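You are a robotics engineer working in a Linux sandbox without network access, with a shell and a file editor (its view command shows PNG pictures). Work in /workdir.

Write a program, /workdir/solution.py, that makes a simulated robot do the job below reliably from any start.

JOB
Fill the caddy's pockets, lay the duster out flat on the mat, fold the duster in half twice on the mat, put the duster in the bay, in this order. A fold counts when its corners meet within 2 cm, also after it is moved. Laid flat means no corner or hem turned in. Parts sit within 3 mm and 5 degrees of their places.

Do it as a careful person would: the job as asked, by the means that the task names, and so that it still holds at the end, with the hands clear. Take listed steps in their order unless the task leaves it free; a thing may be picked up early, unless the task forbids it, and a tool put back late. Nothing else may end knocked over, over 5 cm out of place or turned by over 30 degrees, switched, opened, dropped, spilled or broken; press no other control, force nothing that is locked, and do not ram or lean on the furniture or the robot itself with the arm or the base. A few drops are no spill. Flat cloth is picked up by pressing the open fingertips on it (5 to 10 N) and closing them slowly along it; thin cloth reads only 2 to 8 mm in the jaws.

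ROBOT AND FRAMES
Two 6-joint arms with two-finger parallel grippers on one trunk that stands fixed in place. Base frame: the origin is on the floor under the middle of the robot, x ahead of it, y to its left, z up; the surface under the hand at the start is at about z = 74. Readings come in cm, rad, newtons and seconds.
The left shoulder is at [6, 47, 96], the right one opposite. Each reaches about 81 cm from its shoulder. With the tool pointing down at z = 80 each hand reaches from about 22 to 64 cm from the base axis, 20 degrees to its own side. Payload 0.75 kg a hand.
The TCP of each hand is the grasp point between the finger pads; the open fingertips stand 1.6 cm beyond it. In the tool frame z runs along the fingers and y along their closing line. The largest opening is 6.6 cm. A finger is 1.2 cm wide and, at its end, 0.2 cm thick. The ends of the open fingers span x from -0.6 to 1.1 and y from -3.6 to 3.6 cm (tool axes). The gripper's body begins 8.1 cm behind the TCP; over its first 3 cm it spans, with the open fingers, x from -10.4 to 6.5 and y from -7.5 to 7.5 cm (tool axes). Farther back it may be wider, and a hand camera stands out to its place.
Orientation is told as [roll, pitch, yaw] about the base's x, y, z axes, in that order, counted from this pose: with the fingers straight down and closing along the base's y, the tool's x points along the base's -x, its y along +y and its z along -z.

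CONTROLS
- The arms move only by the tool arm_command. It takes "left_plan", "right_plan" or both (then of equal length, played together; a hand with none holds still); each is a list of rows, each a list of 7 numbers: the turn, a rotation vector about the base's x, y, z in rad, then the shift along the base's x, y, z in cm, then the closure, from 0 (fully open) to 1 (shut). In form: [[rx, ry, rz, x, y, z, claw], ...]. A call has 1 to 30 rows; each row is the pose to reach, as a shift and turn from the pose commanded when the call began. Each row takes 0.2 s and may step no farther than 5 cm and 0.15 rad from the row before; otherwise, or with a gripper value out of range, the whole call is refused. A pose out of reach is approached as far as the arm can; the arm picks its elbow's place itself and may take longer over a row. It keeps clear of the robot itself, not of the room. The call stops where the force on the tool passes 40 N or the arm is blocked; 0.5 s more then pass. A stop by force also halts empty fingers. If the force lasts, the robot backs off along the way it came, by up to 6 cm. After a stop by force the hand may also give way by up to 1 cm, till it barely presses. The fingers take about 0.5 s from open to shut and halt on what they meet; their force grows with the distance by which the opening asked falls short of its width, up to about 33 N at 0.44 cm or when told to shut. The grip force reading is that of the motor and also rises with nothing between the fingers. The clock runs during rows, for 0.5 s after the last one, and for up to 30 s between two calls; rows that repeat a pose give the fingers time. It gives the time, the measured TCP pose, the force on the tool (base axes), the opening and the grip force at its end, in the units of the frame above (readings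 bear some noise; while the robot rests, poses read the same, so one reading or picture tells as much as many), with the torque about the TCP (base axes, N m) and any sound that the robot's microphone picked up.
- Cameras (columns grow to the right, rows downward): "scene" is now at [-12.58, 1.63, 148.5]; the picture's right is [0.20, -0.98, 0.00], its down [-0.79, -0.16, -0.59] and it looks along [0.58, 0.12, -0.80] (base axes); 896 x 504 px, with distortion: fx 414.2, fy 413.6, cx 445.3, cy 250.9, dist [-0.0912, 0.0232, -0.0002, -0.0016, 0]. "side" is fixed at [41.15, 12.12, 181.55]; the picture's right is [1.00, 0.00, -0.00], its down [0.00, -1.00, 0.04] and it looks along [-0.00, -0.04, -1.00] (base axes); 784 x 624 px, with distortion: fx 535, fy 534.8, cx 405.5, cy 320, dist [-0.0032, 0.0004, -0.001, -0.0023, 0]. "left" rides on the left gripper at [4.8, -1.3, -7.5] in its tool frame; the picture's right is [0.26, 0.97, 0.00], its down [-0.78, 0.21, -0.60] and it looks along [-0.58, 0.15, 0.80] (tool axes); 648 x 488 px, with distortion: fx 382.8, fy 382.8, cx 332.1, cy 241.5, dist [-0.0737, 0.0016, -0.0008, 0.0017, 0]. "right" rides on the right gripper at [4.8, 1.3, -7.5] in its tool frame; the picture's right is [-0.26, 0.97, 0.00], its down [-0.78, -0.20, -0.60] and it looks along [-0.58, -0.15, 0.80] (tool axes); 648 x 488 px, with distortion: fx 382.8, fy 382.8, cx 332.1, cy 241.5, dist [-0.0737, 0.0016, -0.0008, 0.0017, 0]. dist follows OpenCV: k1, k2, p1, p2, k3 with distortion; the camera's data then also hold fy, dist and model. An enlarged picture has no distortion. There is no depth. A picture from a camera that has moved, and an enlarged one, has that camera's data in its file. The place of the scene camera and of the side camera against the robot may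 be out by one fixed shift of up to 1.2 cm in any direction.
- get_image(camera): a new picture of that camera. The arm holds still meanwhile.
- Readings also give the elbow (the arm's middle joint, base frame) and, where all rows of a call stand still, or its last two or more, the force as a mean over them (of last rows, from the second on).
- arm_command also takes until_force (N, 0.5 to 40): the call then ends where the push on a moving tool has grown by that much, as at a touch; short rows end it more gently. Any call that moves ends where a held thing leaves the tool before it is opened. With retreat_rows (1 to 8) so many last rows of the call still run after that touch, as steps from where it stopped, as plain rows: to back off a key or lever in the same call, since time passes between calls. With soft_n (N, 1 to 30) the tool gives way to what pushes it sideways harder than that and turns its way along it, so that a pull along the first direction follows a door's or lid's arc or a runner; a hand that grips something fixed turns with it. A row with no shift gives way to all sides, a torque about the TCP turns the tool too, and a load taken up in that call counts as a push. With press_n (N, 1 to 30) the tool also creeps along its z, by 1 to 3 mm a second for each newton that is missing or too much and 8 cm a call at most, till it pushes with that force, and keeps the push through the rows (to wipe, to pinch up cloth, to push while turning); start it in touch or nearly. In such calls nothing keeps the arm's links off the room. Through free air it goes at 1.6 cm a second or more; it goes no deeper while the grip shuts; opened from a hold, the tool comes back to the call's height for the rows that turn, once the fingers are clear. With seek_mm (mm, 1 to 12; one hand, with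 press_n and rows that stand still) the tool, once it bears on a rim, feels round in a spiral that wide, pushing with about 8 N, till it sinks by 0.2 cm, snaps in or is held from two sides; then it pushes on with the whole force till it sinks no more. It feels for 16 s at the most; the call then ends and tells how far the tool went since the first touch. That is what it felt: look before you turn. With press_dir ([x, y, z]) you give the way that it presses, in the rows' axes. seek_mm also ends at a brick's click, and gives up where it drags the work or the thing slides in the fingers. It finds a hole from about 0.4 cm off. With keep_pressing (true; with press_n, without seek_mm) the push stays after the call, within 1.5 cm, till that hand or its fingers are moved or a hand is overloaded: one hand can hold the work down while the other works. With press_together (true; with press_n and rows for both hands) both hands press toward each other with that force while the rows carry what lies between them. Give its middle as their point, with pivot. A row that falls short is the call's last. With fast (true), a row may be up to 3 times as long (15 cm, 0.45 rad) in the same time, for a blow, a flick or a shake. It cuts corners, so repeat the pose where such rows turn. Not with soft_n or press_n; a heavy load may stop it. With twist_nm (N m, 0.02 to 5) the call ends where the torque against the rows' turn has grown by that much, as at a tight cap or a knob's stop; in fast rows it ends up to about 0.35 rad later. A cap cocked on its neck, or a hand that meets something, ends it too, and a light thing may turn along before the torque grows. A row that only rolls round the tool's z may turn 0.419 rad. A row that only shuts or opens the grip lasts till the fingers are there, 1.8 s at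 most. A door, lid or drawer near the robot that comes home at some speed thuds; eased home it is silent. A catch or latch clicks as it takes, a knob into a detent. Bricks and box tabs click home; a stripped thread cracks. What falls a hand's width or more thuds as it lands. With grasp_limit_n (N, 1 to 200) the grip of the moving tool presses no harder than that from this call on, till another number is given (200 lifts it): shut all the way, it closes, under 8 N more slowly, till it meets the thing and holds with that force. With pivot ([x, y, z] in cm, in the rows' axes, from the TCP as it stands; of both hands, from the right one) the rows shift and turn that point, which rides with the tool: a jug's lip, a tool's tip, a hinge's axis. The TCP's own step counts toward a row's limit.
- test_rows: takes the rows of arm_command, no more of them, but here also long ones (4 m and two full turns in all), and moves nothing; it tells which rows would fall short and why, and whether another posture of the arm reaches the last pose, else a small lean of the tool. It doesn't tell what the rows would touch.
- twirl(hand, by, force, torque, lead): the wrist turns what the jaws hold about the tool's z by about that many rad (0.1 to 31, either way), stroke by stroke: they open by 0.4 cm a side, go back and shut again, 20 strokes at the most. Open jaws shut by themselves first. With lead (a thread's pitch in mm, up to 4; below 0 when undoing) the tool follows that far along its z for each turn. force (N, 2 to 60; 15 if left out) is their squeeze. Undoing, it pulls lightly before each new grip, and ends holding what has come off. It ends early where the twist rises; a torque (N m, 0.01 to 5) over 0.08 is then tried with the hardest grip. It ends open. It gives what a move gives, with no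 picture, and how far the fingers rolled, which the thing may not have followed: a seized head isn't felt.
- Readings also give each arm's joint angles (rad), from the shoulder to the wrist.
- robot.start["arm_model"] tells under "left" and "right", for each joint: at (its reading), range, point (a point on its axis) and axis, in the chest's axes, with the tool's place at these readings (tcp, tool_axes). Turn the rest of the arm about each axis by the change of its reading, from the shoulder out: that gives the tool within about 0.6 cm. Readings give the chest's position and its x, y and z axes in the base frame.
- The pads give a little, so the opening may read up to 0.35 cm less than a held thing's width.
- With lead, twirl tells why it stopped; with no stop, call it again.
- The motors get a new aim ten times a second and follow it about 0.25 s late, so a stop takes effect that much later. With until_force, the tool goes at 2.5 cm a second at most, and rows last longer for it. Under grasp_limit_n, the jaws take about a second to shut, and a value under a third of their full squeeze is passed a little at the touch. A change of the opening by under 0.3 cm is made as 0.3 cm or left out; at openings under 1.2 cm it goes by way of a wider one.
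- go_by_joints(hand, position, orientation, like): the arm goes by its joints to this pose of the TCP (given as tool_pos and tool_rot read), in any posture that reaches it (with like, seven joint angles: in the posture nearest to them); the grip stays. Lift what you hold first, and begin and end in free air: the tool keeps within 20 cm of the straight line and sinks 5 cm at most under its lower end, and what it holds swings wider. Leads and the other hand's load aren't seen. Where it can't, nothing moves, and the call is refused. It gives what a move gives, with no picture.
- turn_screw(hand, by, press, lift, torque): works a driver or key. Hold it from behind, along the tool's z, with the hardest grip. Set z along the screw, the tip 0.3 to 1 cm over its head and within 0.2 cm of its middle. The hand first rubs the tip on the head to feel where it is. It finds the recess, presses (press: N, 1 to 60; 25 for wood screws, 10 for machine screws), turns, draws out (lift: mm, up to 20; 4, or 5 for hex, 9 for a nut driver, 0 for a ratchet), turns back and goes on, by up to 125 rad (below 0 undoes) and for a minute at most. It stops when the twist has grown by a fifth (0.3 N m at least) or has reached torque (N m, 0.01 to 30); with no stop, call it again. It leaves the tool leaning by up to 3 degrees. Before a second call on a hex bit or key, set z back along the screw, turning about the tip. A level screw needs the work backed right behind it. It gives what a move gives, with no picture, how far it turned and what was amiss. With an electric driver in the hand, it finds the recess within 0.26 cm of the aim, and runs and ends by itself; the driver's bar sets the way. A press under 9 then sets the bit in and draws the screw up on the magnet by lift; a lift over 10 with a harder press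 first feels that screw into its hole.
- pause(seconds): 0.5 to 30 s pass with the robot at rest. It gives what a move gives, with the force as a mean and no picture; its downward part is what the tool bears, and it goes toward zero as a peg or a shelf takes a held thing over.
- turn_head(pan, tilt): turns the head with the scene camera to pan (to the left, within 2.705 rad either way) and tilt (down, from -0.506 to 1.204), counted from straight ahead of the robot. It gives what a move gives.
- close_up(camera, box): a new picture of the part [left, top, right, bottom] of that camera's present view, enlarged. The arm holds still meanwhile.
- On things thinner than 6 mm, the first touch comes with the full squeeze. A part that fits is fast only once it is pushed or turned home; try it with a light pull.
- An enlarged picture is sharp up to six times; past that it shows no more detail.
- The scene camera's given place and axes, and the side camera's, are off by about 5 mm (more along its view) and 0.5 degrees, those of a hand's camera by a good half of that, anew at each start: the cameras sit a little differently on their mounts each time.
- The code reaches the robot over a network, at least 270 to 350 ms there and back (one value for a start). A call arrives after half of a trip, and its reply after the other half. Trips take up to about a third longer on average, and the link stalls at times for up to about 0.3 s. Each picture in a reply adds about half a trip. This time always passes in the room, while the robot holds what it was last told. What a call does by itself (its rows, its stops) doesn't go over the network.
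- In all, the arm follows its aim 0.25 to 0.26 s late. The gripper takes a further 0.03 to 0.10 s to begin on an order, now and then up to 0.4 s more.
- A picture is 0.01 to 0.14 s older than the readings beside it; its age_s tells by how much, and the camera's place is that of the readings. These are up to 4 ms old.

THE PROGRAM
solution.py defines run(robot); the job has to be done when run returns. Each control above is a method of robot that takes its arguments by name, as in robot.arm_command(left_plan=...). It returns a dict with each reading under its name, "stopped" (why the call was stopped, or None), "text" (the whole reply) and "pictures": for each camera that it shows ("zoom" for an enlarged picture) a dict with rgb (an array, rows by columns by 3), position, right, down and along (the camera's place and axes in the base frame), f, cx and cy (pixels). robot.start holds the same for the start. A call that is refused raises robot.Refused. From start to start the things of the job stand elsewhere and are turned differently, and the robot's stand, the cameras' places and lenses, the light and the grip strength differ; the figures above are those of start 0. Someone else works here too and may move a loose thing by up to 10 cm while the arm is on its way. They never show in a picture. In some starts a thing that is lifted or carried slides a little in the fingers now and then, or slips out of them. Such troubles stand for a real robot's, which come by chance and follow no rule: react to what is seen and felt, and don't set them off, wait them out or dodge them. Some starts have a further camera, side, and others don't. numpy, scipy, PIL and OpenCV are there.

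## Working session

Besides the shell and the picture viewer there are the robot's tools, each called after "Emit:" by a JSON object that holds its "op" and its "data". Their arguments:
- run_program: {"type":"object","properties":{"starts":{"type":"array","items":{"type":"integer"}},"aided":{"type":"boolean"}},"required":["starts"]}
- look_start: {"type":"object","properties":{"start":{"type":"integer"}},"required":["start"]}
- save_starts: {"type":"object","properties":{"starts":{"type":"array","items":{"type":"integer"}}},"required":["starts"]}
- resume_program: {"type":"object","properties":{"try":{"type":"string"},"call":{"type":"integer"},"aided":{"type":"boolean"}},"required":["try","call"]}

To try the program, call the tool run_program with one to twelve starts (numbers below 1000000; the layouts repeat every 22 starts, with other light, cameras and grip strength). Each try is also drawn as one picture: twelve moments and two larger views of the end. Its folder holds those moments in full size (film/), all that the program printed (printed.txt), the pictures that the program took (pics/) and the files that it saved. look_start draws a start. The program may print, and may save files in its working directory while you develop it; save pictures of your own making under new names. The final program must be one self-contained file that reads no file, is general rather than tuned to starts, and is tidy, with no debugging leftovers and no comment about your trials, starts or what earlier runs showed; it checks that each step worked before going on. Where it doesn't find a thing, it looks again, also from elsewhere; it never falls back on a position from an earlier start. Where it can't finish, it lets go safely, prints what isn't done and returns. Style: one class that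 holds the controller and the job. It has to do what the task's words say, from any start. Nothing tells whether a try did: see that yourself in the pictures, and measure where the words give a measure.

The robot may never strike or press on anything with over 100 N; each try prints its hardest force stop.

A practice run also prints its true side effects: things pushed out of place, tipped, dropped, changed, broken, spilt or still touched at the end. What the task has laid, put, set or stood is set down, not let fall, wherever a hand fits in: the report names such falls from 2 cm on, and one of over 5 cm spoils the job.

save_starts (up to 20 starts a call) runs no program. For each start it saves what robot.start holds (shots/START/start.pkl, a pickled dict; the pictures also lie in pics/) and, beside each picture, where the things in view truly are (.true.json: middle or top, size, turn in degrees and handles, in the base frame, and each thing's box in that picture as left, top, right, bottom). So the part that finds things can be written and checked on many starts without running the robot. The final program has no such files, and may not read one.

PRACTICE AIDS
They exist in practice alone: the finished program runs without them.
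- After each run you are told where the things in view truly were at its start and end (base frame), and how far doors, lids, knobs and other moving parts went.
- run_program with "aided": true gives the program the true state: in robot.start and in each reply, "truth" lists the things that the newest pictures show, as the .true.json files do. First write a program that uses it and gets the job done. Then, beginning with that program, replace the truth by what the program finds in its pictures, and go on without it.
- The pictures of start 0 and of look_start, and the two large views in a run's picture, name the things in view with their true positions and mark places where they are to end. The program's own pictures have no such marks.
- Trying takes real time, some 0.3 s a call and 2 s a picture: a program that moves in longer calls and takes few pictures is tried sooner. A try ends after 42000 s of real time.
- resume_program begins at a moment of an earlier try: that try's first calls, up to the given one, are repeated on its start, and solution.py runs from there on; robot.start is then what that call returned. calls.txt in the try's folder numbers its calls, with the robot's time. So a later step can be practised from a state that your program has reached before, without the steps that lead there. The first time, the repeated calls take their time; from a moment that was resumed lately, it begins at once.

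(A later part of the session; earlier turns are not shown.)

```bash
cd /workdir && cat dev/x1.py dev/full.py dev/fake.py dev/crep.py dev/st2.py dev/ps.py dev/build.py; ls dev; ls runs | tail -15
```

```text
from full import *
import job
LAND={'A':(2,4.5,4.5),'B':(2,0,9),'C':(1,6.7,0),'D':(3.5,2.25,8),'E':(0,2.25,5)}
class X(F3):
    limit=3300
    def blocks(s,besides=None): return []
    def work_centre(s,on_mat=True): return super().work_centre(True)
    def late(s): return time.time()-s.t0>s.limit
    def corners(s): return s.to_table(s.truth['duster']['own_corners'])
    def err(s,tag):
        C=s.corners(); t=s.truth['duster']; s.note('ERR',tag,'max %.1f'%norm(C[:,None]-C[None]).max(),'top %.1f'%(t['top_z']-74),*[c for c in C-np.r_[C.mean(0)[:2],74]])
    def reaching(s,hand,spot,height,yaw,lean=0.,roll=0.):
        spot=at_height(spot,height); out=unit((spot-s.arms[hand].shoulder)[:2]); twist=wrap(heading(out)-yaw)
        more=np.arange(lean,.8,.08) if abs(twist)<1.1 and not roll else []
        opts=[(0.,0.,l) for l in more]+[(t,sh,more[-1] if len(more) else lean) for t,sh in sorted(product(np.arange(0,.1 if roll else 1.2,.04),(0,.1,.25)),key=lambda c:c[0]+3*c[1])]
        for short in np.arange(0,30,1.5):
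            for tilt,share,l in opts:
                axes=turn(tilt*np.r_[-across(out),0])@turn(np.r_[roll*toward(yaw),0])@tool_axes(yaw+share*twist,l)
                pose=tip_pose(spot-np.r_[short*out,0],axes)
                if reaches(s.arms[hand],*pose) and s.is_clear(*pose,0.): return pose
            if roll: return s.reaching(hand,spot,height,yaw,lean,np.sign(roll)*max(abs(roll)-.1,0))
        return s.goal(hand)
    def spread(s,way,on_mat):
        v=s.lands[s.handled['spread']%len(s.lands)]; s.handled['spread']+=1; o,f,d=LAND[v]; s.note('SPREAD',way,on_mat,v)
        centre,width,way=s.work_centre(),s.hand_span()+.8,np.array([way,0])
        s.hang_between(centre-8*way,width,30.); width=s.pull_taut(centre-8*way,width,30.)
        hem=centre+CLOTH/2*way; end=hem-(.3+f+d)*way
        s.carry(s.apart([(hem-33*way,width,27.)]),rest=3)
        s.lay_down(s.apart([(p,width,h) for p,h in((hem-20*way,14),(end+(o-1.5)*way,5.5),(end+o*way,4.2),(end,1.))]))
        s.note('  down',*[f"{h[0]} {s.tip(h)} o={s.opening(h)}" for h in SIDE])
        s.correct({h:(s.pose(h)[0]+(TABLE+.15-s.tip(h)[2])*UP,s.pose(h)[1]) for h in SIDE},.3)
        s.travel({h:[(s.goal(h)[0]+np.r_[(f-2.25)*way,0],None,4.5)] for h in SIDE},rows=4,rest=1)
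        if d: s.travel({h:[(s.goal(h)[0]+np.r_[d*way+[0,.5*SIDE[h]],0],)] for h in SIDE},speed=8,rest=1,press_n=3,press_dir=[0,0,-1])
        s.park(*SIDE); s.laid=[hem-4.8*way+[0,side*width/2] for side in(1,-1)]
    def fold_lengthwise(s,poses):
        roll,over,sweep=s.f1; s.note('FOLD1',s.f1); C0=s.corners()
        if not s.pinch(poses): s.smooth_out(SIDE,[0,0]); return
        width=s.hand_span()+.8+s.wide
        end=np.array([np.clip(42,*(s.mat.centre[0]+np.array([-8,8])))-5.,s.work_centre()[1]])
        s.hang_between(end+[16,0],width,15.5,speed=10,rest=3)
        P=s.apart([(end+[b,0],width,h) for b,h in((12,12),(1.5-over,4.5),(-over,3.2),(0,1.))])
        s.lay_down({h:[(*p[:3],.12 if roll else p[3],SIDE[h]*roll*k) for p,k in zip(P[h],(.3,1,1,1))] for h in SIDE},10)
        s.note('  down',*[f"{h[0]} {s.tip(h)} z={s.pose(h)[1][:,2]}" for h in SIDE])
        s.let_go(SIDE,np.array([-sweep,0])); s.laid=[end+[0,side*width/2] for side in(1,-1)]
        o=np.argsort(-C0[:,0]); s.far=sorted(o[:2],key=lambda k:-C0[k,1]); s.near=sorted(o[2:],key=lambda k:-C0[k,1])
    def err1(s,tag):
        C=s.corners(); E=[C[b]-C[a] for a,b in zip(s.far,s.near)]; s.note('ERR',tag,*E,'top %.1f'%(s.truth['duster']['top_z']-74)); return E
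    def nudge(s,shape):
        C=s.corners(); poses={}; drags={}
        for h,a,b in zip(SIDE,s.far,s.near):
            drags[h]=(C[a]-C[b])*[1,1,0]; spot=C[b][:2]+[-6.,-2.2*SIDE[h]]
            poses[h]=s.stance(h,at_height(spot,.5),-SIDE[h]*np.pi/2,.3,0.)
        if not all(poses.values()): s.note('no nudge'); return
        s.come_down(poses,1.)
        s.travel({h:[(),(),(),(s.goal(h)[0]+drags[h]+.4*unit(drags[h]),)] for h in SIDE},speed=3,rest=2,press_n=2,press_dir=[0,0,-1]); s.park(*SIDE)
    def fold_across(s,shape):
        deep,lift,roll=s.f2; s.note('FOLD2',s.f2)
        hand=L if shape.centre[1]>5 else R_; out=toward(shape.yaw); middle=shape.centre+0.0*across(out)
        crease=s.stance(hand,at_height(middle-(shape.size[0]/2-deep)*out,.3),shape.yaw,gap=6.5)
        if not(crease and s.pinch({hand:crease},6.5,shape.centre)): s.park(hand); return
        s.travel({hand:[(crease[0]+lift*UP,),(crease[0]+.6*UP,),(None,None,2.),(crease[0]+8*UP,)]},speed=7); s.glance(hand); s.park(hand)
        r=s.see_shape(); C=s.corners(); s.note('ERR ridge',*[C[b]-C[a] for a,b in zip(s.far,s.near)],'lower %.1f upper %.1f'%(norm(C[s.far[0]]-C[s.far[1]]),norm(C[s.near[0]]-C[s.near[1]])),'top %.1f'%(s.truth['duster']['top_z']-74))
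        h=max(.45,s.truth['duster']['top_z']-74-3.2); s.straddle(hand,s.stance(hand,at_height(middle,min(h,1.2)),shape.yaw),4.5)
        if not s.holds_cloth(hand): s.park(hand); return
        end=np.array([middle[0],s.work_centre()[1]-2]); roll=roll*(hand==R_)
        s.carry({hand:[(middle,11.,shape.yaw),(end+[0,15],15.5,0.)]},speed=10,rest=3); s.scene(box(s.tip(hand),16,6.))
        s.lay_down({hand:[(end+[0,b],h,0.,0.,roll*k) for b,h,k in((11,12,.5),(1.5,5,1),(0,3.5,1),(0,1.2,1))]},10)
        s.note('  down',s.tip(hand),s.pose(hand)[1][:,2]); s.let_go([hand],np.array([0,-3.5]))
        s.laid=[end+[side*CLOTH/4,0] for side in(1,-1)]
    def fake_bay(s,shape):
        start=s.tip(R_)[:2]; end=np.array([start[0]+2,s.mat.centre[1]-15])
        s.carry({R_:[(start+[.5,-3],4.,shape.yaw),(end+[0,8],7.,0.)]},speed=10)
        s.lay_down({R_:[(end+[0,3.5],5.,0.),(end,2.,0.)]},8); s.let_go([R_],np.array([0,-1.]))
    def cycle(s):
        while not s.late():
            duster=s.see_duster(); shape=fit_rectangle(duster.outline); poses=s.first_fold_pinches(shape)
            if not poses:
                s.largest,s.stuck=(duster.area,0) if duster.area>s.largest+20 else (s.largest,s.stuck+1)
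                s.open_further(duster,shape,s.stuck); continue
            s.largest=s.stuck=0
            s.fold_lengthwise(poses); shape=s.see_shape(); E=s.err1('fold1')
            if s.do_nudge and max(map(norm,E))<4: s.nudge(shape); shape=s.see_shape(); E=s.err1('nudged')
            if max(map(norm,E))>3: continue
            s.fold_across(shape); shape=s.see_shape(); s.err('fold2')
            if is_packet(shape) and s.scoop(shape):
                s.fake_bay(shape); shape=s.see_shape(); s.err('moved')
        s.see_duster()
V={7:('AB',(0,0,3.5),(.5,4,0),0,0), 9:('BC',(.52,0,3.5),(.5,4,.7),0,0), 10:('CD',(.52,1.5,3.5),(0.,4,.7),0,0), 11:('DE',(.52,0,3.5),(1.,7,0),1,0),
   13:('EA',(0,1.5,3.5),(.5,7,.7),0,1), 14:('AC',(.52,0,3.5),(0.,7,0),0,1), 16:('BD',(.52,1.5,3.5),(.5,4,0),1,1), 19:('CE',(0,0,3.5),(1.,4,.7),1,1),
   6:('DA',(.52,0,3.5),(0.,4,0),0,0), 8:('EB',(.52,1.5,3.5),(.5,7,0),0,1), 12:('CA',(0,1.5,3.5),(1.,4,0),1,0), 15:('AD',(.3,0,3.5),(.5,4,0),0,1)}
def main(j):
    j.lands,j.f1,j.f2,j.do_nudge,j.wide=V[start_no()]; j.plan={}; j.largest=j.stuck=0
    setup(j); j.cycle()
from pa import *
class F3(P3):
    def see_duster(s):
        s.tag='x'; d=super().see_duster(); s.tag='x'; return d
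    def mark(s,t):
        s.note(t); s.save(f's{s.n}.pkl')
    def fold_lengthwise(s,p): s.note('FOLD1'); super().fold_lengthwise(p)
    def fold_across(s,p): s.note('FOLD2'); super().fold_across(p)
    def trail(s,d,h,g): s.note('TRAIL',h); super().trail(d,h,g)
    def spread(s,*a): s.note('SPREAD',*a); super().spread(*a)
    def turn_out(s,*a): s.note('TURNOUT',a[2]); return super().turn_out(*a)
    def scoop(s,p): s.note('SCOOP'); return super().scoop(p)
    def straddle(s,h,*a):
        s.glance(h); super().straddle(h,*a); s.glance(h)
    def is_stowed(s):
        ok=super().is_stowed(); t=s.truth.get('duster')
        if t: C=np.array(t['own_corners']); s.note('STOWED',ok,'%.1f'%norm(C[:,None]-C[None]).max(),t['own_corners'],t['top_z'])
        return ok
    def calibrate(s,h):
        s.tag='cal'; ok=super().calibrate(h); s.note(h,ok,len(s.shots[h])); return ok
    def locate_caddy(s):
        return super().locate_caddy()
def whole(j):
    j.plan={}; j.note('DONE',j.work())
"a kinematic stand-in for the robot, to catch errors in dev code"
import sys; sys.path.insert(0,'/workdir/dev')
from dbg import *
class Fake:
    def __init__(s,n,pics):
        s.start=pickle.load(open(f'/workdir/shots/{n}/start.pkl','rb')); s.st={k:v for k,v in s.start.items() if k!='pictures'}; s.pics=pics; s.rows=0
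    def reply(s,**k): return {**s.st,'stopped':None,'text':'','pictures':{},**k}
    def arm_command(s,**k):
        for h in SIDE:
            if h+'_plan' in k:
                P=np.array(k[h+'_plan']); assert len(P)<=30; D=np.diff(np.vstack([np.zeros(7),P]),axis=0); assert norm(D[:,3:6]).max()<5.01
                r=P[-1]; s.st[h+'_tool_pos']=np.array(s.st[h+'_tool_pos'])+r[3:6]
                s.st[h+'_tool_rot']=(Rotation.from_rotvec(r[:3])*Rotation.from_euler('xyz',s.st[h+'_tool_rot'])).as_euler('xyz')
                s.st[h+'_opening']=max(.4,(1-r[6])*FULL_GAP); s.st[h+'_grasp_force']=30
        s.st['t']+=.2*len(P)+.9; return s.reply()
    def pause(s,seconds): return s.reply()
    def turn_head(s,**k): return s.reply()
    def get_image(s,camera,**k):
        e=s.pics[0]; return s.reply(pictures={camera:{**e['pic'],'rgb':cv2.imread(e['file'])[:,:,::-1].copy()}},truth=list(e['truth'].values()))
    def close_up(s,camera,box):
        r=s.get_image(camera); r['pictures']['zoom']=r['pictures'][camera]; return r
def fake(cls,n,run,calls):
    os.makedirs(f'/tmp/f_start{n}',exist_ok=True); os.chdir(f'/tmp/f_start{n}')
    E={e['n']:e for e in loadlog(run)}; r=Fake(n,[E[calls[0]]]); j=cls(r); e=E[calls[0]]
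    j.mat,j.scene_fix,j.arms=e['mat'],e['fix'],e['arms']; j.frame['scene']=pickle.load(open(f'/workdir/cache/{n}.pkl','rb'))[3]; j.plan={}; j.park(L,R_)
    return j,r,E
import sys,glob,re
for r in sorted(glob.glob(f'/workdir/runs/{sys.argv[1]}*'),key=lambda r:int(r.split('start')[1])):
    L=open(r+'/log.txt').read().split('\n'); out=[]
    for l in L:
        h,_,t=l.partition('] '); t=t.strip(); n=h[1:].split('|')[0]
        if t.startswith('LOOK'): out.append(f"{n}:{t.split()[1][-3:] if t.split()[1][0]=='0' else '1.0'}")
        elif t.startswith('TRAIL'): out.append('T'+t.split()[1][0])
        elif t.startswith('SPREAD'): w=t.split(); out.append(('+' if float(w[1])>0 else '-')+('M' if w[2]=='True' else 'r')+(w[3] if len(w)>3 else ''))
        elif t.startswith(('FOLD','SCOOP','TURNOUT')): out.append(t.split()[0])
        elif t.startswith(('STOWED','STOPPED','SHORT','DONE')): out.append('{'+t[:30]+'}'+(h.split('|')[3] if t.startswith('DONE') else ''))
        elif not l.startswith('[') and l: out.append('\n'+l[:160])
    print(r.split('_')[-1],' '.join(out))
import sys; sys.path.insert(0,'/workdir/dev')
from states import *
num=sys.argv[1]; cols=int(sys.argv[2]); n=1680//cols; ims=[]
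for k in sys.argv[3:]:
    k,_,sel=k.partition(':'); E=[e for e in loadlog(f'{num}_start{k}') if e['tag']=='duster']
    if sel: a,b=map(int,sel.split('-')); E=[e for e in E if a<=e['n']<=b]
    t=[tile(e,n,n/46,k) for e in E]; ims+=t
    if not sel: ims+=[np.zeros((n,n,3),np.uint8)]*(-len(ims)%cols)
ims+=[np.zeros((n,n,3),np.uint8)]*(-len(ims)%cols)
cv2.imwrite('/workdir/v/s.png',np.vstack([np.hstack(ims[i:i+cols]) for i in range(0,len(ims),cols)]))
"sheet of raw pictures: ps.py NNN cols start:a-b[:cams] ..."
import sys; sys.path.insert(0,'/workdir/dev')
from dbg import *
num=sys.argv[1]; cols=int(sys.argv[2]); w=1680//cols; h=w*3//4; ims=[]
for k in sys.argv[3:]:
    k,sel,*cams=k.split(':'); a,b=map(int,sel.split('-'))
    for e in loadlog(f'{num}_start{k}'):
        if a<=e['n']<=b and (not cams or e['cam'][0] in cams[0] or e['tag'] in cams[0].split(',')):
            im=cv2.imread(e['file']); f=min(w/im.shape[1],h/im.shape[0]); im=cv2.resize(im,None,fx=f,fy=f,interpolation=cv2.INTER_AREA)[:h,:w]
            t=np.zeros((h,w,3),np.uint8); t[:im.shape[0],:im.shape[1]]=im
            for c,th in(((0,0,0),3),((255,255,255),1)): cv2.putText(t,f"{k} n{e['n']} {e['cam'][0]} {e['tag']}",(3,14),0,.5,c,th)
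            ims.append(t)
ims+=[np.zeros((h,w,3),np.uint8)]*(-len(ims)%cols)
cv2.imwrite('/workdir/v/s.png',np.vstack([np.hstack(ims[i:i+cols]) for i in range(0,len(ims),cols)]))
import glob
src=''.join(open(f).read() for f in sorted(glob.glob('/workdir/src/[a-z]_*.py')))
open('/workdir/dev/job.py','w').write(src)
__pycache__
build.py
cal.pkl
cl.py
cl2.py
cl3.py
corner.py
crep.py
dbg.py
ear.py
f_old.py
fake.py
full.py
job.py
last.py
lib.py
multi.py
pa.py
pick.py
ps.py
pv.py
rep.py
sheet.py
st2.py
states.py
t1.py
t10.py
t11.py
t12.py
t13.py
t14.py
t15.py
t16.py
t17.py
t18.py
t19.py
t2.py
t20.py
t21.py
t22.py
t23.py
t24.py
t25.py
t26.py
t27.py
t28.py
t29.py
t3.py
t30.py
t4.py
t5.py
t6.py
t7.py
t8.py
t9.py
tipdata.py
vis0.py
x1.py
044_start8
045_start11
046_start14
047_start10
047_start11
047_start12
047_start13
047_start14
047_start15
047_start16
047_start19
047_start6
047_start7
047_start8
047_start9
```

```bash
cd /workdir && cat dev/dbg.py dev/pa.py dev/states.py; cat dev/lib.py | head -80
```

```text
import sys,time,pickle,os
from job import *
np.set_printoptions(precision=2, suppress=True, linewidth=200)
cv2.setNumThreads(1)
class Dbg(CaddyJob):
    def __init__(s,robot):
        s.out=open('log.txt','w'); s.n=0; s.t0=time.time(); s.truth={}; s.log=[]; s.tag=None
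        st=robot.start
        if 'arm_model' not in st:
            s.robot=robot; return
        s.keep(st); super().__init__(robot)
    def keep(s,r):
        for t in r.get('truth') or []: s.truth[t['name']]=t
    def call(s,c,**k):
        r=super().call(c,**k); s.n+=1; s.keep(r)
        if r.get('stopped') and 'until_force' not in k: s.note('   STOPPED '+str(r['stopped']))
        if c in('get_image','close_up'):
            P=next(iter(r['pictures'].values()))
            s.log.append(dict(n=s.n,cam=k['camera'],tag=s.tag,pic={a:b for a,b in P.items() if a!='rgb'},read={a:b for a,b in s.state.items() if a not in('pictures','text','truth')},truth=dict(s.truth),fix=s.scene_fix,arms={h:Bag(**vars(a)) for h,a in s.arms.items()},mat=s.mat,gap=dict(s.gap)))
            pickle.dump(s.log,open('log.pkl','wb'))
        return r
    def note(s,*a): print(f"[{s.n}|p{len(s.log)}|t{s.state['t']:.0f}|r{time.time()-s.t0:.0f}]",*a,file=s.out,flush=True)
    def show(s,tag,*hs):
        s.note(tag,*(f"{h[0]}: p={s.pose(h)[0]} e={s.pose(h)[0]-s.goal(h)[0]} F={s.state[h+'_wrist_force']} o={s.opening(h)} g={s.state[h+'_grasp_force']}" for h in hs))
    def side(s,pts):
        w=s.frame['side']; px=project(w,pts).reshape(-1,2); size=np.array(w.rgb.shape[1::-1])
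        lo=np.clip(px.min(0),0,size-40); hi=np.clip(px.max(0),lo+39,size)
        return s.grab('side',[int(v) for v in np.r_[lo,hi]])
    def save(s,name=None):
        d={k:v for k,v in vars(s).items() if k not in('robot','out','log','shots')}
        pickle.dump(d,open(name or f'state{s.n}.pkl','wb')); s.note('saved state')
    def restore(s,name):
        st=s.robot.start; vars(s).update(pickle.load(open(name,'rb'))); s.t0=time.time(); s.shots={h:[] for h in SIDE}
    def off(s):
        "table frame minus true frame, at the mat"
        return np.r_[s.mat.centre-np.array(s.truth['mat']['top'][:2]),0]
    def to_table(s,P):
        P=np.array(P,float); m=np.array(s.truth['mat']['top']); return (P-m)@about_z(s.mat.yaw).T+at_height(s.mat.centre,0.)
    def dus(s,tag=''):
        d=s.truth['duster']; s.note('duster',tag,d['own_corners'],'open',d['lies_open'],'top',d['top_z']); return s.to_table(d['own_corners'])
def box(c,r,h=0.):
    return at_height(np.array(c)[:2]+r*np.array([[1,1],[1,-1],[-1,1],[-1,-1.]]),h)
def loadlog(run):
    import glob
    run=sorted(glob.glob(f'/workdir/runs/{run}' if 'start' in run else f'/workdir/runs/{run}*'))[0]
    log=pickle.load(open(run+'/log.pkl','rb')); fs=[f for f in sorted(glob.glob(run+'/pics/*.png'),key=lambda f:int(os.path.basename(f).split('_')[0])) if not os.path.basename(f).startswith('000')]
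    for e,f in zip(log,fs): e['file']=f
    return log
def getview(e):
    v=view_of({**e['pic'],'rgb':cv2.imread(e['file'])[:,:,::-1].copy()}); h=e['cam']
    if h=='scene': return posed(v,v.place+e['fix'][1],e['fix'][0]@v.axes)
    if h=='side': return v
    return hand_view(e['arms'][h],Bag(view=v,reading=getread(e,h)))
def getread(e,h): return np.array(e['read'][h+'_tool_pos']),Rotation.from_euler('xyz',e['read'][h+'_tool_rot']).as_matrix()@DOWNWARD
def getpose(e,h): return true_pose(e['arms'][h],*getread(e,h))
def totable(e,P):
    m=np.array(e['truth']['mat']['top']); return (np.array(P,float)-m)@about_z(e['mat'].yaw).T+at_height(e['mat'].centre,0.)
L,R_=LEFT,RIGHT
def start_no(): 
    import re
    return int(re.search(r'start(\d+)',os.getcwd()).group(1))
def setup(j):
    f=f'/workdir/cache/{start_no()}.pkl'; os.makedirs('/workdir/cache',exist_ok=True)
    j.park(L,R_)
    if os.path.exists(f):
        j.mat,j.scene_fix,errs,j.frame['scene']=pickle.load(open(f,'rb')); j.call('turn_head',pan=-0.1,tilt=0.9)
        for h in SIDE: j.arms[h].errors=errs[h]
    else:
        assert j.find_table()
        for h in (R_,L):
            j.tag='cal'; ok=j.calibrate(h); a=j.arms[h].errors
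            j.note(h,ok,len(j.shots[h]),'%.2f'%j.refit_arm(h),np.degrees(a[:6]),a[6:12],np.degrees(a[12:])); j.park(h)
        j.frame['scene'].maps.clear()
        pickle.dump((j.mat,j.scene_fix,{h:j.arms[h].errors for h in SIDE},j.frame['scene']),open(f,'wb'))
    j.tag=None
def guarded(cls,body):
    def run(robot):
        import traceback
        j=cls(robot)
        try: body(j)
        except Exception: traceback.print_exc(file=j.out); j.out.flush(); print('EXC')
    return run
from cl3 import *
TN=dict(zip([p.name for p in PARTS],['small screw pot','spare push switch','spare lock relay','fuse case','pocket torch','pocket line tester','lens cleaner bottle']))
class P3(D3):
    def tr(s,p):
        t=s.truth.get(TN[p.name]); return t and f"true {s.to_table(t['centre'])[:2]} foot {t['foot_top_z'][0]-74:.1f} yaw {t['yaw']} tilt {t['tilt']}"
    def survey(s):
        s.tag='survey'; ok=super().survey(); s.log[-1]['found']=dict(s.found); s.log[-1]['caddy']=s.caddy; s.dump(); s.save(f's{s.n}.pkl')
        s.note('SURVEY',''.join('S' if s.is_seated(p) else '-' if p.name not in s.found else 'u' if s.found[p.name][1][2,2]>.9 else 'F' for p in PARTS),s.caddy and s.caddy[0][:2])
        for p in PARTS:
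            t=s.truth.get(TN[p.name])
            if t and (p.name not in s.found or t['tilt']>3 or norm(placed(s.found[p.name],p.height/2*UP)-s.to_table(t['centre']))>.3): s.note('   !!',p.name,s.found.get(p.name,[0])[0],s.tr(p))
        return ok
    def move_part(s,pl):
        s.note('MOVE',pl.part.name,pl.hand,'seat' if pl.rim else 'aside',f'cost {pl.cost:.1f} lean {np.degrees(np.arcsin(-pl.grip[1][2,0])):.0f} w {pl.width}',s.found[pl.part.name][0][:2],pl.target[0][:2]); s.tag='pick '+pl.part.name; super().move_part(pl)
    def pick(s,pl):
        h=super().pick(pl); s.note('  picked',h,pl.held and pl.held[0]-undone(pl.grip)[0],s.opening(pl.hand),s.tr(pl.part)); s.tag='put '+pl.part.name; return h
    def check_hold(s,pl,v):
        held=pl.held; h=super().check_hold(pl,v); s.log[-1].update(held=held,held2=pl.held,caddy=s.caddy,hand=pl.hand); s.dump(); return h
    def put(s,pl,*a):
        ok=super().put(pl,*a); s.note('  put',ok,s.opening(pl.hand)); return ok
    def recognise(s,v,h):
        old=set(s.found); super().recognise(v,h)
        if s.log[-1]['cam']!='scene': s.note('  handlook',set(s.found)-old)
import sys,glob; sys.path.insert(0,'/workdir/dev')
from dbg import *
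def tile(e,n=250,s=4.6,label=''):
    v=getview(e); d=find_duster(v,square(e["mat"].centre,[25,62])); c=d.centre if d else e['mat'].centre; g=(np.arange(n)-n/2)/s
    P=np.stack(np.broadcast_arrays(c[0]-g[:,None],c[1]-g[None,:],74.2),-1)
    im=np.nan_to_num(sample(cv2.GaussianBlur(v.rgb,(0,0),1.),project(v,P))).astype(np.uint8)[:,:,::-1].copy()
    px=lambda q:(int(n/2-(q[1]-c[1])*s),int(n/2-(q[0]-c[0])*s))
    if 'duster' in e['truth']:
        for k,q in enumerate(totable(e,e['truth']['duster']['own_corners'])):
            p=px(on_level(v,project(v,np.array(q)),.2)); cv2.circle(im,p,2,(0,0,255),-1); cv2.putText(im,str(k),p,0,.4,(0,0,255),1)
    if d:
        for t in outline_tips(d,e.get('laid')): cv2.circle(im,px(t.spot),int(1+8*t.odds),(255,255,255),1)
    pl=e.get('plan',{})
    for h,col in((L,(255,0,0)),(R_,(255,0,255))):
        if h in pl: cv2.line(im,px(pl[h]+2.25*pl[h+'y']),px(pl[h]-2.25*pl[h+'y']),col,2)
    cv2.putText(im,f"{label} n{e['n']} {d.area/858 if d else 0:.2f}",(3,14),0,.45,(0,0,0),3); cv2.putText(im,f"{label} n{e['n']} {d.area/858 if d else 0:.2f}",(3,14),0,.45,(255,255,255),1)
    return im
if __name__=='__main__':
    num=sys.argv[1] if sys.argv[1]!='last' else os.path.basename(sorted(glob.glob('/workdir/runs/*'))[-1])[:3]
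    cols=int(sys.argv[2]); n=1680//cols; rows=[]; a=int(sys.argv[3]) if len(sys.argv)>3 else 0
    for run in sorted(glob.glob(f'/workdir/runs/{num}*')):
        run=os.path.basename(run); ims=[tile(e,n,n/50,run[9:]) for e in [e for e in loadlog(run) if e['tag']=='duster'][a:a+cols]]
        rows.append(np.hstack(ims+[np.zeros((n,n,3),np.uint8)]*(cols-len(ims))))
    cv2.imwrite('/workdir/v/s.png',np.vstack(rows))
import time, pickle, numpy as np, cv2
from scipy.spatial.transform import Rotation as Rot, Slerp
np.set_printoptions(precision=2, suppress=True, linewidth=200)
R0=np.diag([-1.,1,-1])
SH={'left':np.array([6,47,96.]),'right':np.array([6,-47,96.])}
def rv(v): return Rot.from_rotvec(v).as_matrix()
def lg(R): return Rot.from_matrix(R).as_rotvec()
def tool(yaw=0,tilt=0,az=None):
    """yaw of the tool, then leaning so that fingers point toward azimuth az"""
    az=yaw if az is None else az
    return rv(tilt*np.array([np.sin(az),-np.cos(az),0]))@rv([0,0,yaw])@R0
def rad_az(h,p): return np.arctan2(p[1]-SH[h][1],p[0]-SH[h][0])
def need_tilt(h,p,lim=58.5):
    az=rad_az(h,p)
    for t in np.arange(0,1.4,0.02):
        w=np.array(p)-20*tool(az,t)[:,2]
        if np.linalg.norm(w-SH[h])<lim: return t
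    return None
class Dev:
    def __init__(s,robot):
        s.r=robot; s.last=None; s.n=0; s.log=[]; s.t0=time.time(); s.truth={}
        st=robot.start
        s.take(st)
        if s.last is None: s.call('pause',seconds=0.5)
        s.cmd={h:s.pose(h) for h in SH}
        s.claw={h:(1. if s.last[h+'_grasp_force']>5 else max(0,1-s.last[h+'_opening']/6.59)) for h in SH}
    def take(s,r):
        if 'left_tool_pos' in r: s.last=r
        for t in r.get('truth') or []: s.truth[t['name']]=t
    def call(s,name,**k):
        r=getattr(s.r,name)(**k); s.n+=1; s.take(r); return r
    def pose(s,h):
        return np.array(s.last[h+'_tool_pos']),Rot.from_euler('xyz',s.last[h+'_tool_rot']).as_matrix()@R0
    def show(s,tag,*hs):
        L=s.last
        print(f"[{s.n}] t={L['t']} real={time.time()-s.t0:.0f} {tag}",*(f"{h[0]}: p={s.pose(h)[0]} e={s.pose(h)[0]-s.cmd[h][0]} F={L[h+'_wrist_force']} o={L[h+'_opening']} g={L[h+'_grasp_force']}" for h in hs),L['stopped'] or '',flush=True)
    def path(s,paths,speed=20.,wspeed=0.7,hold=0,minrows=1,**kw):
        """paths: {hand:[(p,R,claw),...]} same number of waypoints"""
        hs=list(paths); cur={h:(s.cmd[h][0],s.cmd[h][1],s.claw[h]) for h in hs}; seq={h:[] for h in hs}
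        for i in range(len(paths[hs[0]])):
            n=minrows; nx={}
            for h in hs:
                p,R,c=(list(paths[h][i])+[None,None])[:3]
                nx[h]=(cur[h][0] if p is None else np.array(p,float),cur[h][1] if R is None else R,cur[h][2] if c is None else c)
                n=max(n,np.linalg.norm(nx[h][0]-cur[h][0])/(speed*.2),np.linalg.norm(lg(nx[h][1]@cur[h][1].T))/(wspeed*.2))
            n=int(np.ceil(n-1e-6))
            for h in hs:
                a,b=cur[h],nx[h]; w=lg(b[1]@a[1].T)
                for k in range(1,n+1):
                    u=k/n; seq[h].append((a[0]+u*(b[0]-a[0]),rv(u*w)@a[1],a[2]+u*(b[2]-a[2])))
            cur=nx
        for h in hs: seq[h]+=[seq[h][-1]]*hold
        N=len(seq[hs[0]])
        for i in range(0,N,30):
            k={h+'_plan':[[*map(float,lg(R@s.cmd[h][1].T)),*map(float,p-s.cmd[h][0]),float(np.clip(c,0,1))] for p,R,c in seq[h][i:i+30]] for h in hs}
            r=s.call('arm_command',**k,**kw)
            for h in hs:
                p,R,c=seq[h][min(N,i+30)-1]; s.cmd[h]=(p,R); s.claw[h]=c
                if r['stopped'] or 'press_n' in kw or 'soft_n' in kw: s.cmd[h]=s.pose(h)
            if r['stopped']: break
        return r
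    def go(s,h,p=None,R=None,c=None,**kw): return s.path({h:[(p,R,c)]},**kw)
    def settle(s,h,p,R,n=1):
        for i in range(n):
            m,M=s.pose(h); s.go(h,s.cmd[h][0]+(p-m),R@M.T@s.cmd[h][1])
    def pic(s,cam,box=None,tag=None):
        r=s.call('get_image',camera=cam) if box is None else s.call('close_up',camera=cam,box=[int(b) for b in box])
        P=r['pictures'][cam if box is None else 'zoom']
        s.log.append(dict(n=s.n,cam=cam,tag=tag,pic={k:v for k,v in P.items() if k!='rgb'},read={k:v for k,v in s.last.items() if k not in('pictures','text')},truth=dict(s.truth),cmd=dict(s.cmd)))
        pickle.dump(s.log,open('log.pkl','wb'))
        return P
    def look(s,cam,c,half,tag=None):
        P=s.full[cam]; u=project(P,np.array([c],float))[0]; d=(np.array(c)-P['position'])@P['along']; r=half*P['f']/d
        H,W=P['rgb'].shape[:2]
        return s.pic(cam,[max(0,u[0]-r*1.25),max(0,u[1]-r),min(W,u[0]+r*1.25),min(H,u[1]+r)],tag)
    def dus(s,tag=''):
        d=s.truth['duster']; print('   duster',tag,{k:v for k,v in d.items() if k not in('name','corners','box')},flush=True); return np.array(d['own_corners'])
def project(P,X):
    d=np.asarray(X,float)-P['position']; z=d@P['along']; x=d@P['right']/z; y=d@P['down']/z
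    if 'dist' in P:
```

```bash
cd /workdir && sed -n 1,215p src/a_geom.py
```

```text
"""Fill the service caddy, then lay the duster flat, fold it twice and stow it in the bay.

Lengths are in cm and angles in rad. All places are told in a table frame: the base frame as the
scene camera sees it once that camera has been levelled on the cutting mat. Each arm is calibrated
into the same frame from its hand camera's pictures of the mat.
"""
from collections import Counter
from functools import lru_cache, partial
from itertools import chain, permutations, product
from operator import attrgetter, itemgetter
from types import SimpleNamespace as Bag

import cv2
import numpy as np
from scipy import ndimage
from scipy.optimize import least_squares
from scipy.spatial.distance import cdist
from scipy.spatial.transform import Rotation

LEFT, RIGHT = "left", "right"
SIDE = {LEFT: 1.0, RIGHT: -1.0}
UP = np.array([0.0, 0.0, 1.0])
TABLE = 74.0
DOWNWARD = np.diag([-1.0, 1.0, -1.0])
FULL_GAP = 6.59
TIP = np.array([0.3, 0.0, 1.65])
HAND_CAMERA = np.array([4.8, 0.0, -7.5])
ROW_TIME = 0.2
MAT_HALF, MAT_CELL = 18.5, 37.0 / 8.5


# ---------------------------------------------------------------- geometry

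def turn(vector):
    return cv2.Rodrigues(np.asarray(vector, float))[0]


def turn_of(matrix):
    return Rotation.from_matrix(matrix).as_rotvec()


def about_y(angle):
    c, s = np.cos(angle), np.sin(angle)
    return np.array([[c, 0, s], [0, 1, 0], [-s, 0, c]])


def about_z(angle):
    c, s = np.cos(angle), np.sin(angle)
    return np.array([[c, -s, 0], [s, c, 0], [0, 0, 1]])


def wrap(angle, period=2 * np.pi):
    return (angle + period / 2) % period - period / 2


def norm(vectors):
    return np.linalg.norm(vectors, axis=-1)


def unit(vectors):
    vectors = np.asarray(vectors, float)
    return vectors / np.maximum(norm(vectors), 1e-9)[..., None]


def heading(vector):
    return float(np.arctan2(vector[1], vector[0]))


def toward(angle):
    return np.array([np.cos(angle), np.sin(angle)])


def across(vectors):
    """The plane vectors turned a quarter to the left."""
    vectors = np.asarray(vectors, float)
    return np.stack([-vectors[..., 1], vectors[..., 0]], -1)


def at_height(points, height):
    """The plane points raised to this height over the table."""
    points = np.asarray(points, float)[..., :2]
    return np.concatenate([points, np.broadcast_to(TABLE + height, points.shape[:-1])[..., None]], -1)


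def square(centre, half, yaw=0.0):
    """Corners of a rectangle, counter-clockwise from the one at +x, +y."""
    return np.asarray(centre)[:2] + (np.array([[1, 1], [-1, 1], [-1, -1], [1, -1]]) * half) @ about_z(yaw)[:2, :2].T


def tool_axes(yaw, lean=0.0):
    """A tool that faces yaw, closes level and across it, and leans its fingers forward."""
    return about_z(yaw) @ about_y(np.pi - lean)


# ---------------------------------------------------------------- kinematics

def arm_shape(model, chest, side):
    """Link lengths of an arm, with room for the errors that the calibration finds."""
    point, tcp = np.array(model["point"]), np.array(model["tcp"])
    upper = point[3] - point[1]
    slope = np.arctan2(upper[:2] @ toward(-side * model["at"][0]), upper[2])
    return Bag(side=side, shoulder=point[1] + chest, upper=norm(upper), crank=slope - model["at"][1],
               fore=norm(point[5] - point[3]), hand=norm(tcp - point[5]),
               limits=np.delete(np.array(model["range"]), 2, 0), errors=np.zeros(15))


def forward(arm, q):
    swing, elbow = about_z(-arm.side * q[0]), q[1] + q[2]
    axes = swing @ about_y(elbow) @ about_z(-arm.side * q[3]) @ about_y(q[4]) @ about_z(-arm.side * q[5])
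    wrist = (arm.upper * about_y(q[1] + arm.crank) + arm.fore * about_y(elbow))[:, 2]
    return arm.shoulder + swing @ wrist + arm.hand * axes[:, 2], axes


def inverse(arm, place, axes, spare=1e-3):
    """Joint angles with the elbow up and the wrist bent down; a stretched arm if out of reach."""
    wrist = place - arm.hand * axes[:, 2] - arm.shoulder
    span = min(norm(wrist), arm.upper + arm.fore - spare)
    slope = np.arctan2(norm(wrist[:2]), wrist[2])
    up = np.arccos(np.clip((arm.upper ** 2 + span ** 2 - arm.fore ** 2) / (2 * arm.upper * span), -1, 1))
    down = np.arccos(np.clip((arm.fore ** 2 + span ** 2 - arm.upper ** 2) / (2 * arm.fore * span), -1, 1))
    rest = (about_z(heading(wrist)) @ about_y(slope + down)).T @ axes
    return np.array([-arm.side * heading(wrist), slope - up - arm.crank, up + down + arm.crank,
                     -arm.side * np.arctan2(rest[1, 2], rest[0, 2]), np.arccos(np.clip(rest[2, 2], -1, 1)),
                     -arm.side * np.arctan2(rest[2, 1], -rest[2, 0])])


def true_pose(arm, place, axes, errors=None):
    """Where the tool really is when the motors read this pose."""
    errors = arm.errors if errors is None else errors
    place, axes = forward(arm, inverse(arm, place, axes) + errors[:6])
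    return place + errors[6:9], axes


def motor_pose(arm, place, axes):
    """What the motors must read for the tool to be really at this pose, or as near as the arm reaches."""
    q = inverse(arm, place - arm.errors[6:9], axes, 0.9) - arm.errors[:6]
    return forward(arm, np.clip(q, arm.limits[:, 0] + 0.03, arm.limits[:, 1] - 0.03))


def reaches(arm, place, axes, spare=1.2):
    """Whether the arm takes this pose clear of its limits and of a straight wrist."""
    place = place - arm.errors[6:9]
    if norm(place - arm.hand * axes[:, 2] - arm.shoulder) > arm.upper + arm.fore - spare:
        return False
    q = inverse(arm, place, axes) - arm.errors[:6]
    inside = np.all(q > arm.limits[:, 0] + 0.12) and np.all(q < arm.limits[:, 1] - [0.12, 0.06, 0.12, 0.12, 0.12, 0.12])
    return bool(inside and q[4] > 0.25 and abs(q[3]) < 1.9)


def rows_between(arms, starts, ends, stride, twist, least):
    """Even steps from one (place, axes, gap) of each hand to another, none longer than given.

    The tools go straight, and turn the way that their joints can follow.
    """
    angles = {hand: [inverse(arms[hand], *pose[:2]) for pose in (starts[hand], ends[hand])] for hand in starts}

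    def between(hand, part):
        (place, _, gap), (q, end_q) = starts[hand], angles[hand]
        return (place + part * (ends[hand][0] - place), forward(arms[hand], q + part * (end_q - q))[1],
                gap + part * (ends[hand][2] - gap))

    count = least
    for hand in starts:
        axes = [between(hand, part)[1] for part in np.linspace(0, 1, 7)]
        swing = 6 * max(norm(turn_of(after @ before.T)) for before, after in zip(axes, axes[1:]))
        count = max(count, norm(ends[hand][0] - starts[hand][0]) / stride, swing / twist)
    count = int(np.ceil(count - 1e-6))
    return [{hand: between(hand, part) for hand in starts} for part in np.arange(1, count + 1) / count]


def run_up(arm, place, axes):
    """Waypoints down to a pose that leave each joint running one fixed way, so that its friction repeats."""
    q = inverse(arm, place, axes)
    rise = inverse(arm, place + 1.5 * UP, axes) - q
    return [forward(arm, q + np.where(rise > -1e-3, 1, -1) * np.maximum(np.abs(rise), 0.022)), (), (place, axes)]


@lru_cache(None)
def hull_of(gap):
    """Points on the gripper's outside in the tool frame; the first eight are the finger ends."""
    points = []
    for z in (1.65, 0.8, *np.arange(0.0, -7.1, -1.0)):
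        half, thick = min(0.6 + 0.27 * (1.7 - z), 2.4), min(0.25 + 0.52 * (1.7 - z), 4.0)
        points += [[0.3 + x, side * (gap / 2 + y), z] for x in np.linspace(-half, half, 2 if z > 0 else 4)
                   for side in (-1, 1) for y in np.linspace(0, thick, 2 if z > -2 else 3)]
    blocks = [((-2, -0.5, 1, 2.5), np.linspace(-7.5, 7.5, 11), (-8, -11)),
              ((3.7, 5.1, 6.5), np.linspace(-2.7, 2.7, 5), (-5.6, -7.1, -8.6)),
              (np.linspace(-12, -3.5, 7), np.linspace(-3, 3, 5), (-8, -11.5, -15)),
              ((-4, 0, 4), (-4, 0, 4), (-15, -20, -23))]
    return np.array(points + [[x, y, z] for xs, ys, zs in blocks for x in xs for y in ys for z in zs], float)


def body(place, axes, gap):
    return place + hull_of(gap) @ axes.T


def tip_offset(axes):
    """From the TCP to the point midway between the fingertips' lowest edges."""
    return axes @ (TIP + [0.6 * np.clip(-axes[2, 0] / 0.2, -1, 1), 0, 0])


def tip_pose(spot, axes):
    return spot - tip_offset(axes), axes


# ---------------------------------------------------------------- cameras

def view_of(picture):
    u, _, vt = np.linalg.svd(np.stack([picture["right"], picture["down"], picture["along"]], 1))
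    return Bag(rgb=picture["rgb"], axes=u @ vt, place=np.array(picture["position"], float),
               focal=np.array([picture["f"], picture.get("fy", picture["f"])], float),
               centre=np.array([picture["cx"], picture["cy"]], float),
               dist=np.array(picture.get("dist", np.zeros(5)), float), maps={})
```

```bash
cd /workdir && python3 dev/crep.py 047; sed -n 30,75p runs/047_start14/calls.txt | cut -c1-150; cat dev/cl3.py | head -60; cat /tmp/t.py
```

```text
start6 40:.27 Tl 53:.33 +rD 70:.38 +rA 99:.75 -rD 120:.85 +MA 139:.78 -rD 157:.85 {STOPPED stopped in row 10 (rig} -MA 176:.78 +rD 193:.83 -MA 210:.88 -MD 227:.80 -rA 247:.83 -MD 266:.85
start7 3:.25 Tl {STOPPED stopped in row 19 (lef} 17:.30 -rA 39:.52 +rB 62:.72 {STOPPED stopped in row 10 (lef} +rA 86:.76 {STOPPED stopped in row 10 (lef} -rB 104:.81 +MA 122:.99 +rB 139:.83 -MA 157:.77 +rB 183:.90 -MA 200:.78 +rB 219:.99 -MA 236:.90 -MB 253:.91
start8 40:.23 Tl 54:.42 +rE 74:.41 {STOPPED stopped in row 3 (righ} 96:.41 +rB 121:.79 -rE 138:.72 -rB 165:.40 Tl 184:.33 Tl 197:.33 {STOPPED stopped in row 10 (lef} +rE 220:.53 -rB {STOPPED stopped in row 4 (righ} 245:.37 +rE 265:.84 -MB 282:.98
start9 3:.30 Tl 17:.39 +rB 36:.33 -rC 57:.34 {STOPPED stopped in row 10 (rig} -rB 75:.32 Tl 88:.45 -rC 111:.46 +rB 131:.71 -rC 156:.95 +MB 174:.81 {STOPPED stopped in row 10 (lef} -MC 196:.85 +MB 214:.95 -MC 230:.88
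start10 3:.23 Tl {STOPPED stopped in row 10 (lef} 22:.45 {STOPPED stopped in row 8 (left} +rC 39:.63 -rD 58:.89 +MC 76:.96 -MD 93:.79 +rC 110:1.0 FOLD1 124:.48 FOLD2 133:.44 149:.25 SCOOP 161:.26 162:.26 {STOPPED stopped in row 24 (rig} {STOPPED stopped in row 2 (righ} 185:.26 {STOPPED stopped in row 2 (righ} {STOPPED stopped in row 5 (righ} {STOPPED stopped in row 3 (righ} -rD 230:.36 +rC 249:.44
start11 3:.26 Tl 17:.37 -rD 37:.45 +rE 55:.90 -MD 72:.92 +ME {STOPPED stopped in row 2 (righ} 93:.34 +rD 113:.36 Tl 127:.49 -rE 151:.57 +rD 169:.88 +ME 190:.88 -MD 215:.79 +rE 240:.87
start12 40:.27 Tl 53:.35 +rC {STOPPED stopped in row 4 (left} 75:.43 -rA 97:.73 +rC 119:.93 -MA 140:.93 +MC 158:.99 +rA 175:.79 +rC 193:.79 -rA 217:.85 +MC 235:.95 +MA 256:.92 -MC 281:1.0
start13 3:.24 Tl 18:.37 {STOPPED stopped in row 3 (righ} -rE 46:.45 -rA 67:.41 +rE 93:.33 -rA 114:.33 Tl 128:.27 {STOPPED stopped in row 10 (lef} +rE 151:.30 -rA 179:.40 +rE 199:.68 -rA 222:.64
start14 3:.21 Tl 17:.45 +rA {STOPPED stopped in row 7 (left} 36:.55 +rC 55:.85 -MA 72:.83 +MC 89:1.0 FOLD1 102:.49 103:.49 {STOPPED stopped in row 3 (righ} +rA 127:.87 -MC 144:1.0 +rA 161:.79 {STOPPED stopped in row 10 (lef} +rC 180:.77 -rA 197:.78 +rC 214:1.0 -MA 231:.77 +rC 254:.88
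start15 40:.24 Tl 53:.47 +rA 73:.93 -MD 92:.88 +MA 113:.81 -MD 135:.76 -rA 156:.78 -rD 180:.91 -MA 201:.87 +MD 218:.99 FOLD1 231:.48 232:.48 +rA 250:.55 +rD 271:.47
start16 3:.25 Tl 22:.27 {STOPPED stopped in row 3 (righ} +rB 54:.33 +rD 75:.26 +rB 93:.34 +rD 119:.43 142:.41 {STOPPED stopped in row 8 (righ} -rB 163:.44 +rD 185:.78 -rB 203:.90 +MD 227:.89
start19 3:.26 Tl {STOPPED stopped in row 8 (left} 17:.38 +rC 40:.69 -rE 60:.84 +MC 82:.94 -ME 103:.91 +MC 122:.90 -ME 139:1.0 FOLD1 152:.48 158:.48 FOLD2 168:.46 184:.24 SCOOP 197:.27 198:.27 {STOPPED stopped in row 4 (righ} +rC 217:.27 +rE 237:.61
30 85.7 s arm_command
31 87.2 s arm_command
32 89.2 s arm_command
33 90.8 s arm_command
34 95.6 s arm_command
35 96.9 s pause
36 97.3 s close_up
37 103.9 s arm_command
38 105.5 s arm_command
39 107.2 s arm_command
40 116.5 s arm_command
41 118.1 s arm_command
42 122.9 s arm_command
43 124.2 s arm_command
44 125.5 s arm_command
45 126.8 s arm_command
46 129.1 s arm_command
47 131.5 s arm_command
48 133.6 s arm_command
49 134.7 s arm_command
50 136.1 s arm_command
51 137.6 s arm_command
52 139.5 s arm_command
53 144.2 s arm_command
54 145.6 s pause
55 146.0 s close_up
56 152.2 s arm_command
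57 153.7 s arm_command
58 155.0 s arm_command
59 164.2 s arm_command
60 165.7 s arm_command
61 169.4 s arm_command
62 170.7 s arm_command
63 173.0 s arm_command
64 175.3 s arm_command
65 177.2 s arm_command
66 178.4 s arm_command
67 179.7 s arm_command
68 181.2 s arm_command
69 183.1 s arm_command
70 184.8 s arm_command
71 189.7 s arm_command
72 190.2 s close_up
73 195.4 s arm_command
74 196.9 s arm_command
75 198.2 s arm_command
from dbg import *
import job
class D3(Dbg):
    def play(s,rows,o):
        ok=super().play(rows,o)
        if 'short' in s.state['text']: s.note('   SHORT',' | '.join(l for l in s.state['text'].split('\n') if 'short' in l)[:300])
        return ok
    def take_up(s,hs):
        super().take_up(hs); s.note('  up',*[f"{h[0]} {s.tip(h)} o={s.opening(h)} g={s.state[h+'_grasp_force']}" for h in hs])
    def come_down(s,poses,*a):
        super().come_down(poses,*a)
        for h,(p,R) in poses.items(): s.plan.setdefault(h,p+tip_offset(R)); s.plan.setdefault(h+'y',R[:,1])
        s.dump()
        s.note('  at',*[f"{h[0]} e={s.pose(h)[0]-p} lean={np.degrees(np.arcsin(-R[2,0])):.0f} F={s.state[h+'_wrist_force'][2]}" for h,(p,R) in poses.items()])
    def smooth_out(s,hs,*a):
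        s.note('  down',*[f"{h[0]} {s.tip(h)} o={s.opening(h)}" for h in hs]); super().smooth_out(hs,*a)
    def pull_taut(s,*a):
        w=super().pull_taut(*a); s.note('  width %.1f'%w); return w
    def best_pair(s,*a):
        b=super().best_pair(*a); s.note('pair',b and (round(b.merit,2),b.way)); return b
    def see_duster(s):
        d=super().see_duster(); s.plan={}; s.log[-1]['plan']=s.plan; s.log[-1]['laid']=s.laid; s.log[-1]['tag']='duster'; s.dump()
        r=fit_rectangle(d.outline); t=s.truth.get('duster'); x=''
        if t:
            C=np.array(t['own_corners']); D=norm(C[:,None]-C[None]); x=f'true {t["lies_open"]} top {t["top_z"]-74:.1f} {[round(float(D[i,k]),1) for i,k in((0,1),(1,2),(2,3),(3,0),(0,2),(1,3))]}'
        s.note(f'LOOK {d.area/CLOTH**2:.2f} at',r.centre-s.mat.centre,r.size,'%.0f'%np.degrees(r.yaw),r.blunt,'%.2f'%r.stray,x); s.save(f's{s.n}.pkl'); return d
    def dump(s): pickle.dump(s.log,open('log.pkl','wb'))
    def save(s,name):
        for v in s.frame.values(): v.maps.clear()
        pickle.dump({k:v for k,v in vars(s).items() if k not in('robot','out','log','shots')},open(name,'wb'))
    def cloth_loop(s,n,folds=0):
        for k in range(n):
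            d=s.see_duster(); r=fit_rectangle(d.outline)
            if folds==2 and r.size.max()<19: break
            if folds>=1 and has_shape(r,CLOTH/2,CLOTH,1.5): s.note('FOLD2'); s.fold_across(r); folds=2; continue
            p=s.first_fold_pinches(r)
            if p: s.note('FOLD1'); s.fold_lengthwise(p); folds=1; continue
            folds=0; s.open_further(d,s.laid is None)
        else: s.see_duster()
import sys; sys.path.insert(0,'/workdir/dev')
from fake import *
from x1 import *
j,r,E=fake(X,14,'044_start14',[218]); j.lands,j.f1,j.f2,j.do_nudge,j.wide=V[9]
d=j.see_duster(); sh=fit_rectangle(d.outline); j.laid=[np.array([30,0.])]*2
j.fold_lengthwise(j.first_fold_pinches(sh)); r.pics=[E[230]]; sh=j.see_shape(); j.err1('f1'); j.nudge(sh); j.fold_across(sh); j.err('f2'); j.scoop(sh); j.fake_bay(sh)
print(open('log.txt').read())
for n in (7,14,9,11):
  from t27 import mk
  k=mk(n); j.mat,j.arms=k.mat,k.arms; c=j.work_centre()
  for way in(1,-1):
    o=[]
    for x,z in((CLOTH/2-33,27),(CLOTH/2-20,14),(CLOTH/2-6,4),(CLOTH/2-9,1),(CLOTH/2-2.5,.3)):
        for h,p in j.apart([(c+[x*way,0],25,z)]).items():
            P=j.reaching(h,*p[0]); o.append('%.0f:%s'%(norm(P[0]+tip_offset(P[1])-at_height(p[0][0],z)),np.round(P[1][:2,2],1)))
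    print(n,way,*o)
```

```bash
cd /workdir && grep -h "ERR\|FOLD" runs/047*/log.txt | cut -c1-200; python3 dev/st2.py 047 7 14 10 13
```

```text
[110|p7|t273|r1457] FOLD1 (0.52, 1.5, 3.5)
[124|p8|t313|r1647] ERR fold1 [-1.  -0.5  0. ] [-1.3 -0.5 -0.3] top 2.0
[124|p8|t313|r1647] FOLD2 (0.0, 4, 0.7)
[133|p10|t338|r1753] ERR ridge [-0.4 -0.3 -0.3] [-1.2 -0.6 -0.4] lower 27.6 upper 27.9 top 3.7
[149|p14|t375|r1953] ERR fold2 max 4.6 top 2.9 [0.28 0.87 0.1 ] [ 0.57 -3.23  0.1 ] [-0.22  1.18  0.6 ] [-0.62  1.18  0.3 ]
[161|p15|t399|r2091] ERR moved max 4.4 top 3.3 [0.1 1.4 0.1] [ 0.1 -2.6  0.1] [ 0.7 -0.5  0.9] [-0.9  1.7  0.4]
[89|p6|t237|r1315] FOLD1 (0.52, 0, 3.5)
[102|p7|t271|r1487] ERR fold1 [-3.5  0.5  0. ] [-1.   0.6 -0.4] top 2.6
[218|p28|t514|r2682] FOLD1 (0.3, 0, 3.5)
[231|p29|t550|r2912] ERR fold1 [-2.92  1.57  0.5 ] [-0.01  0.9  -0.5 ] top 3.5
[139|p8|t367|r1985] FOLD1 (0, 0, 3.5)
[152|p9|t410|r2240] ERR fold1 [-0.2  0.1 -0.1] [-0.49 -0.71 -1.5 ] top 1.9
[158|p10|t426|r2294] ERR nudged [-0.2 -0.  -0.1] [-0.49 -0.61 -1.5 ] top 1.9
[158|p10|t426|r2294] FOLD2 (1.0, 4, 0.7)
[168|p12|t457|r2463] ERR ridge [-0.1  0.2 -0.1] [-0.29 -0.8  -1.5 ] lower 28.2 upper 29.2 top 3.9
[184|p16|t490|r2639] ERR fold2 max 13.1 top 3.2 [2.67 3.03 0.1 ] [-4.52 -7.95  0.4 ] [1.99 0.72 0.1 ] [-0.14  4.2   0.1 ]
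[197|p17|t516|r2790] ERR moved max 12.0 top 3.1 [2.07 2.65 0.1 ] [-3.82 -7.61  0.3 ] [1.59 1.24 0.1 ] [0.16 3.73 0.1 ]
```

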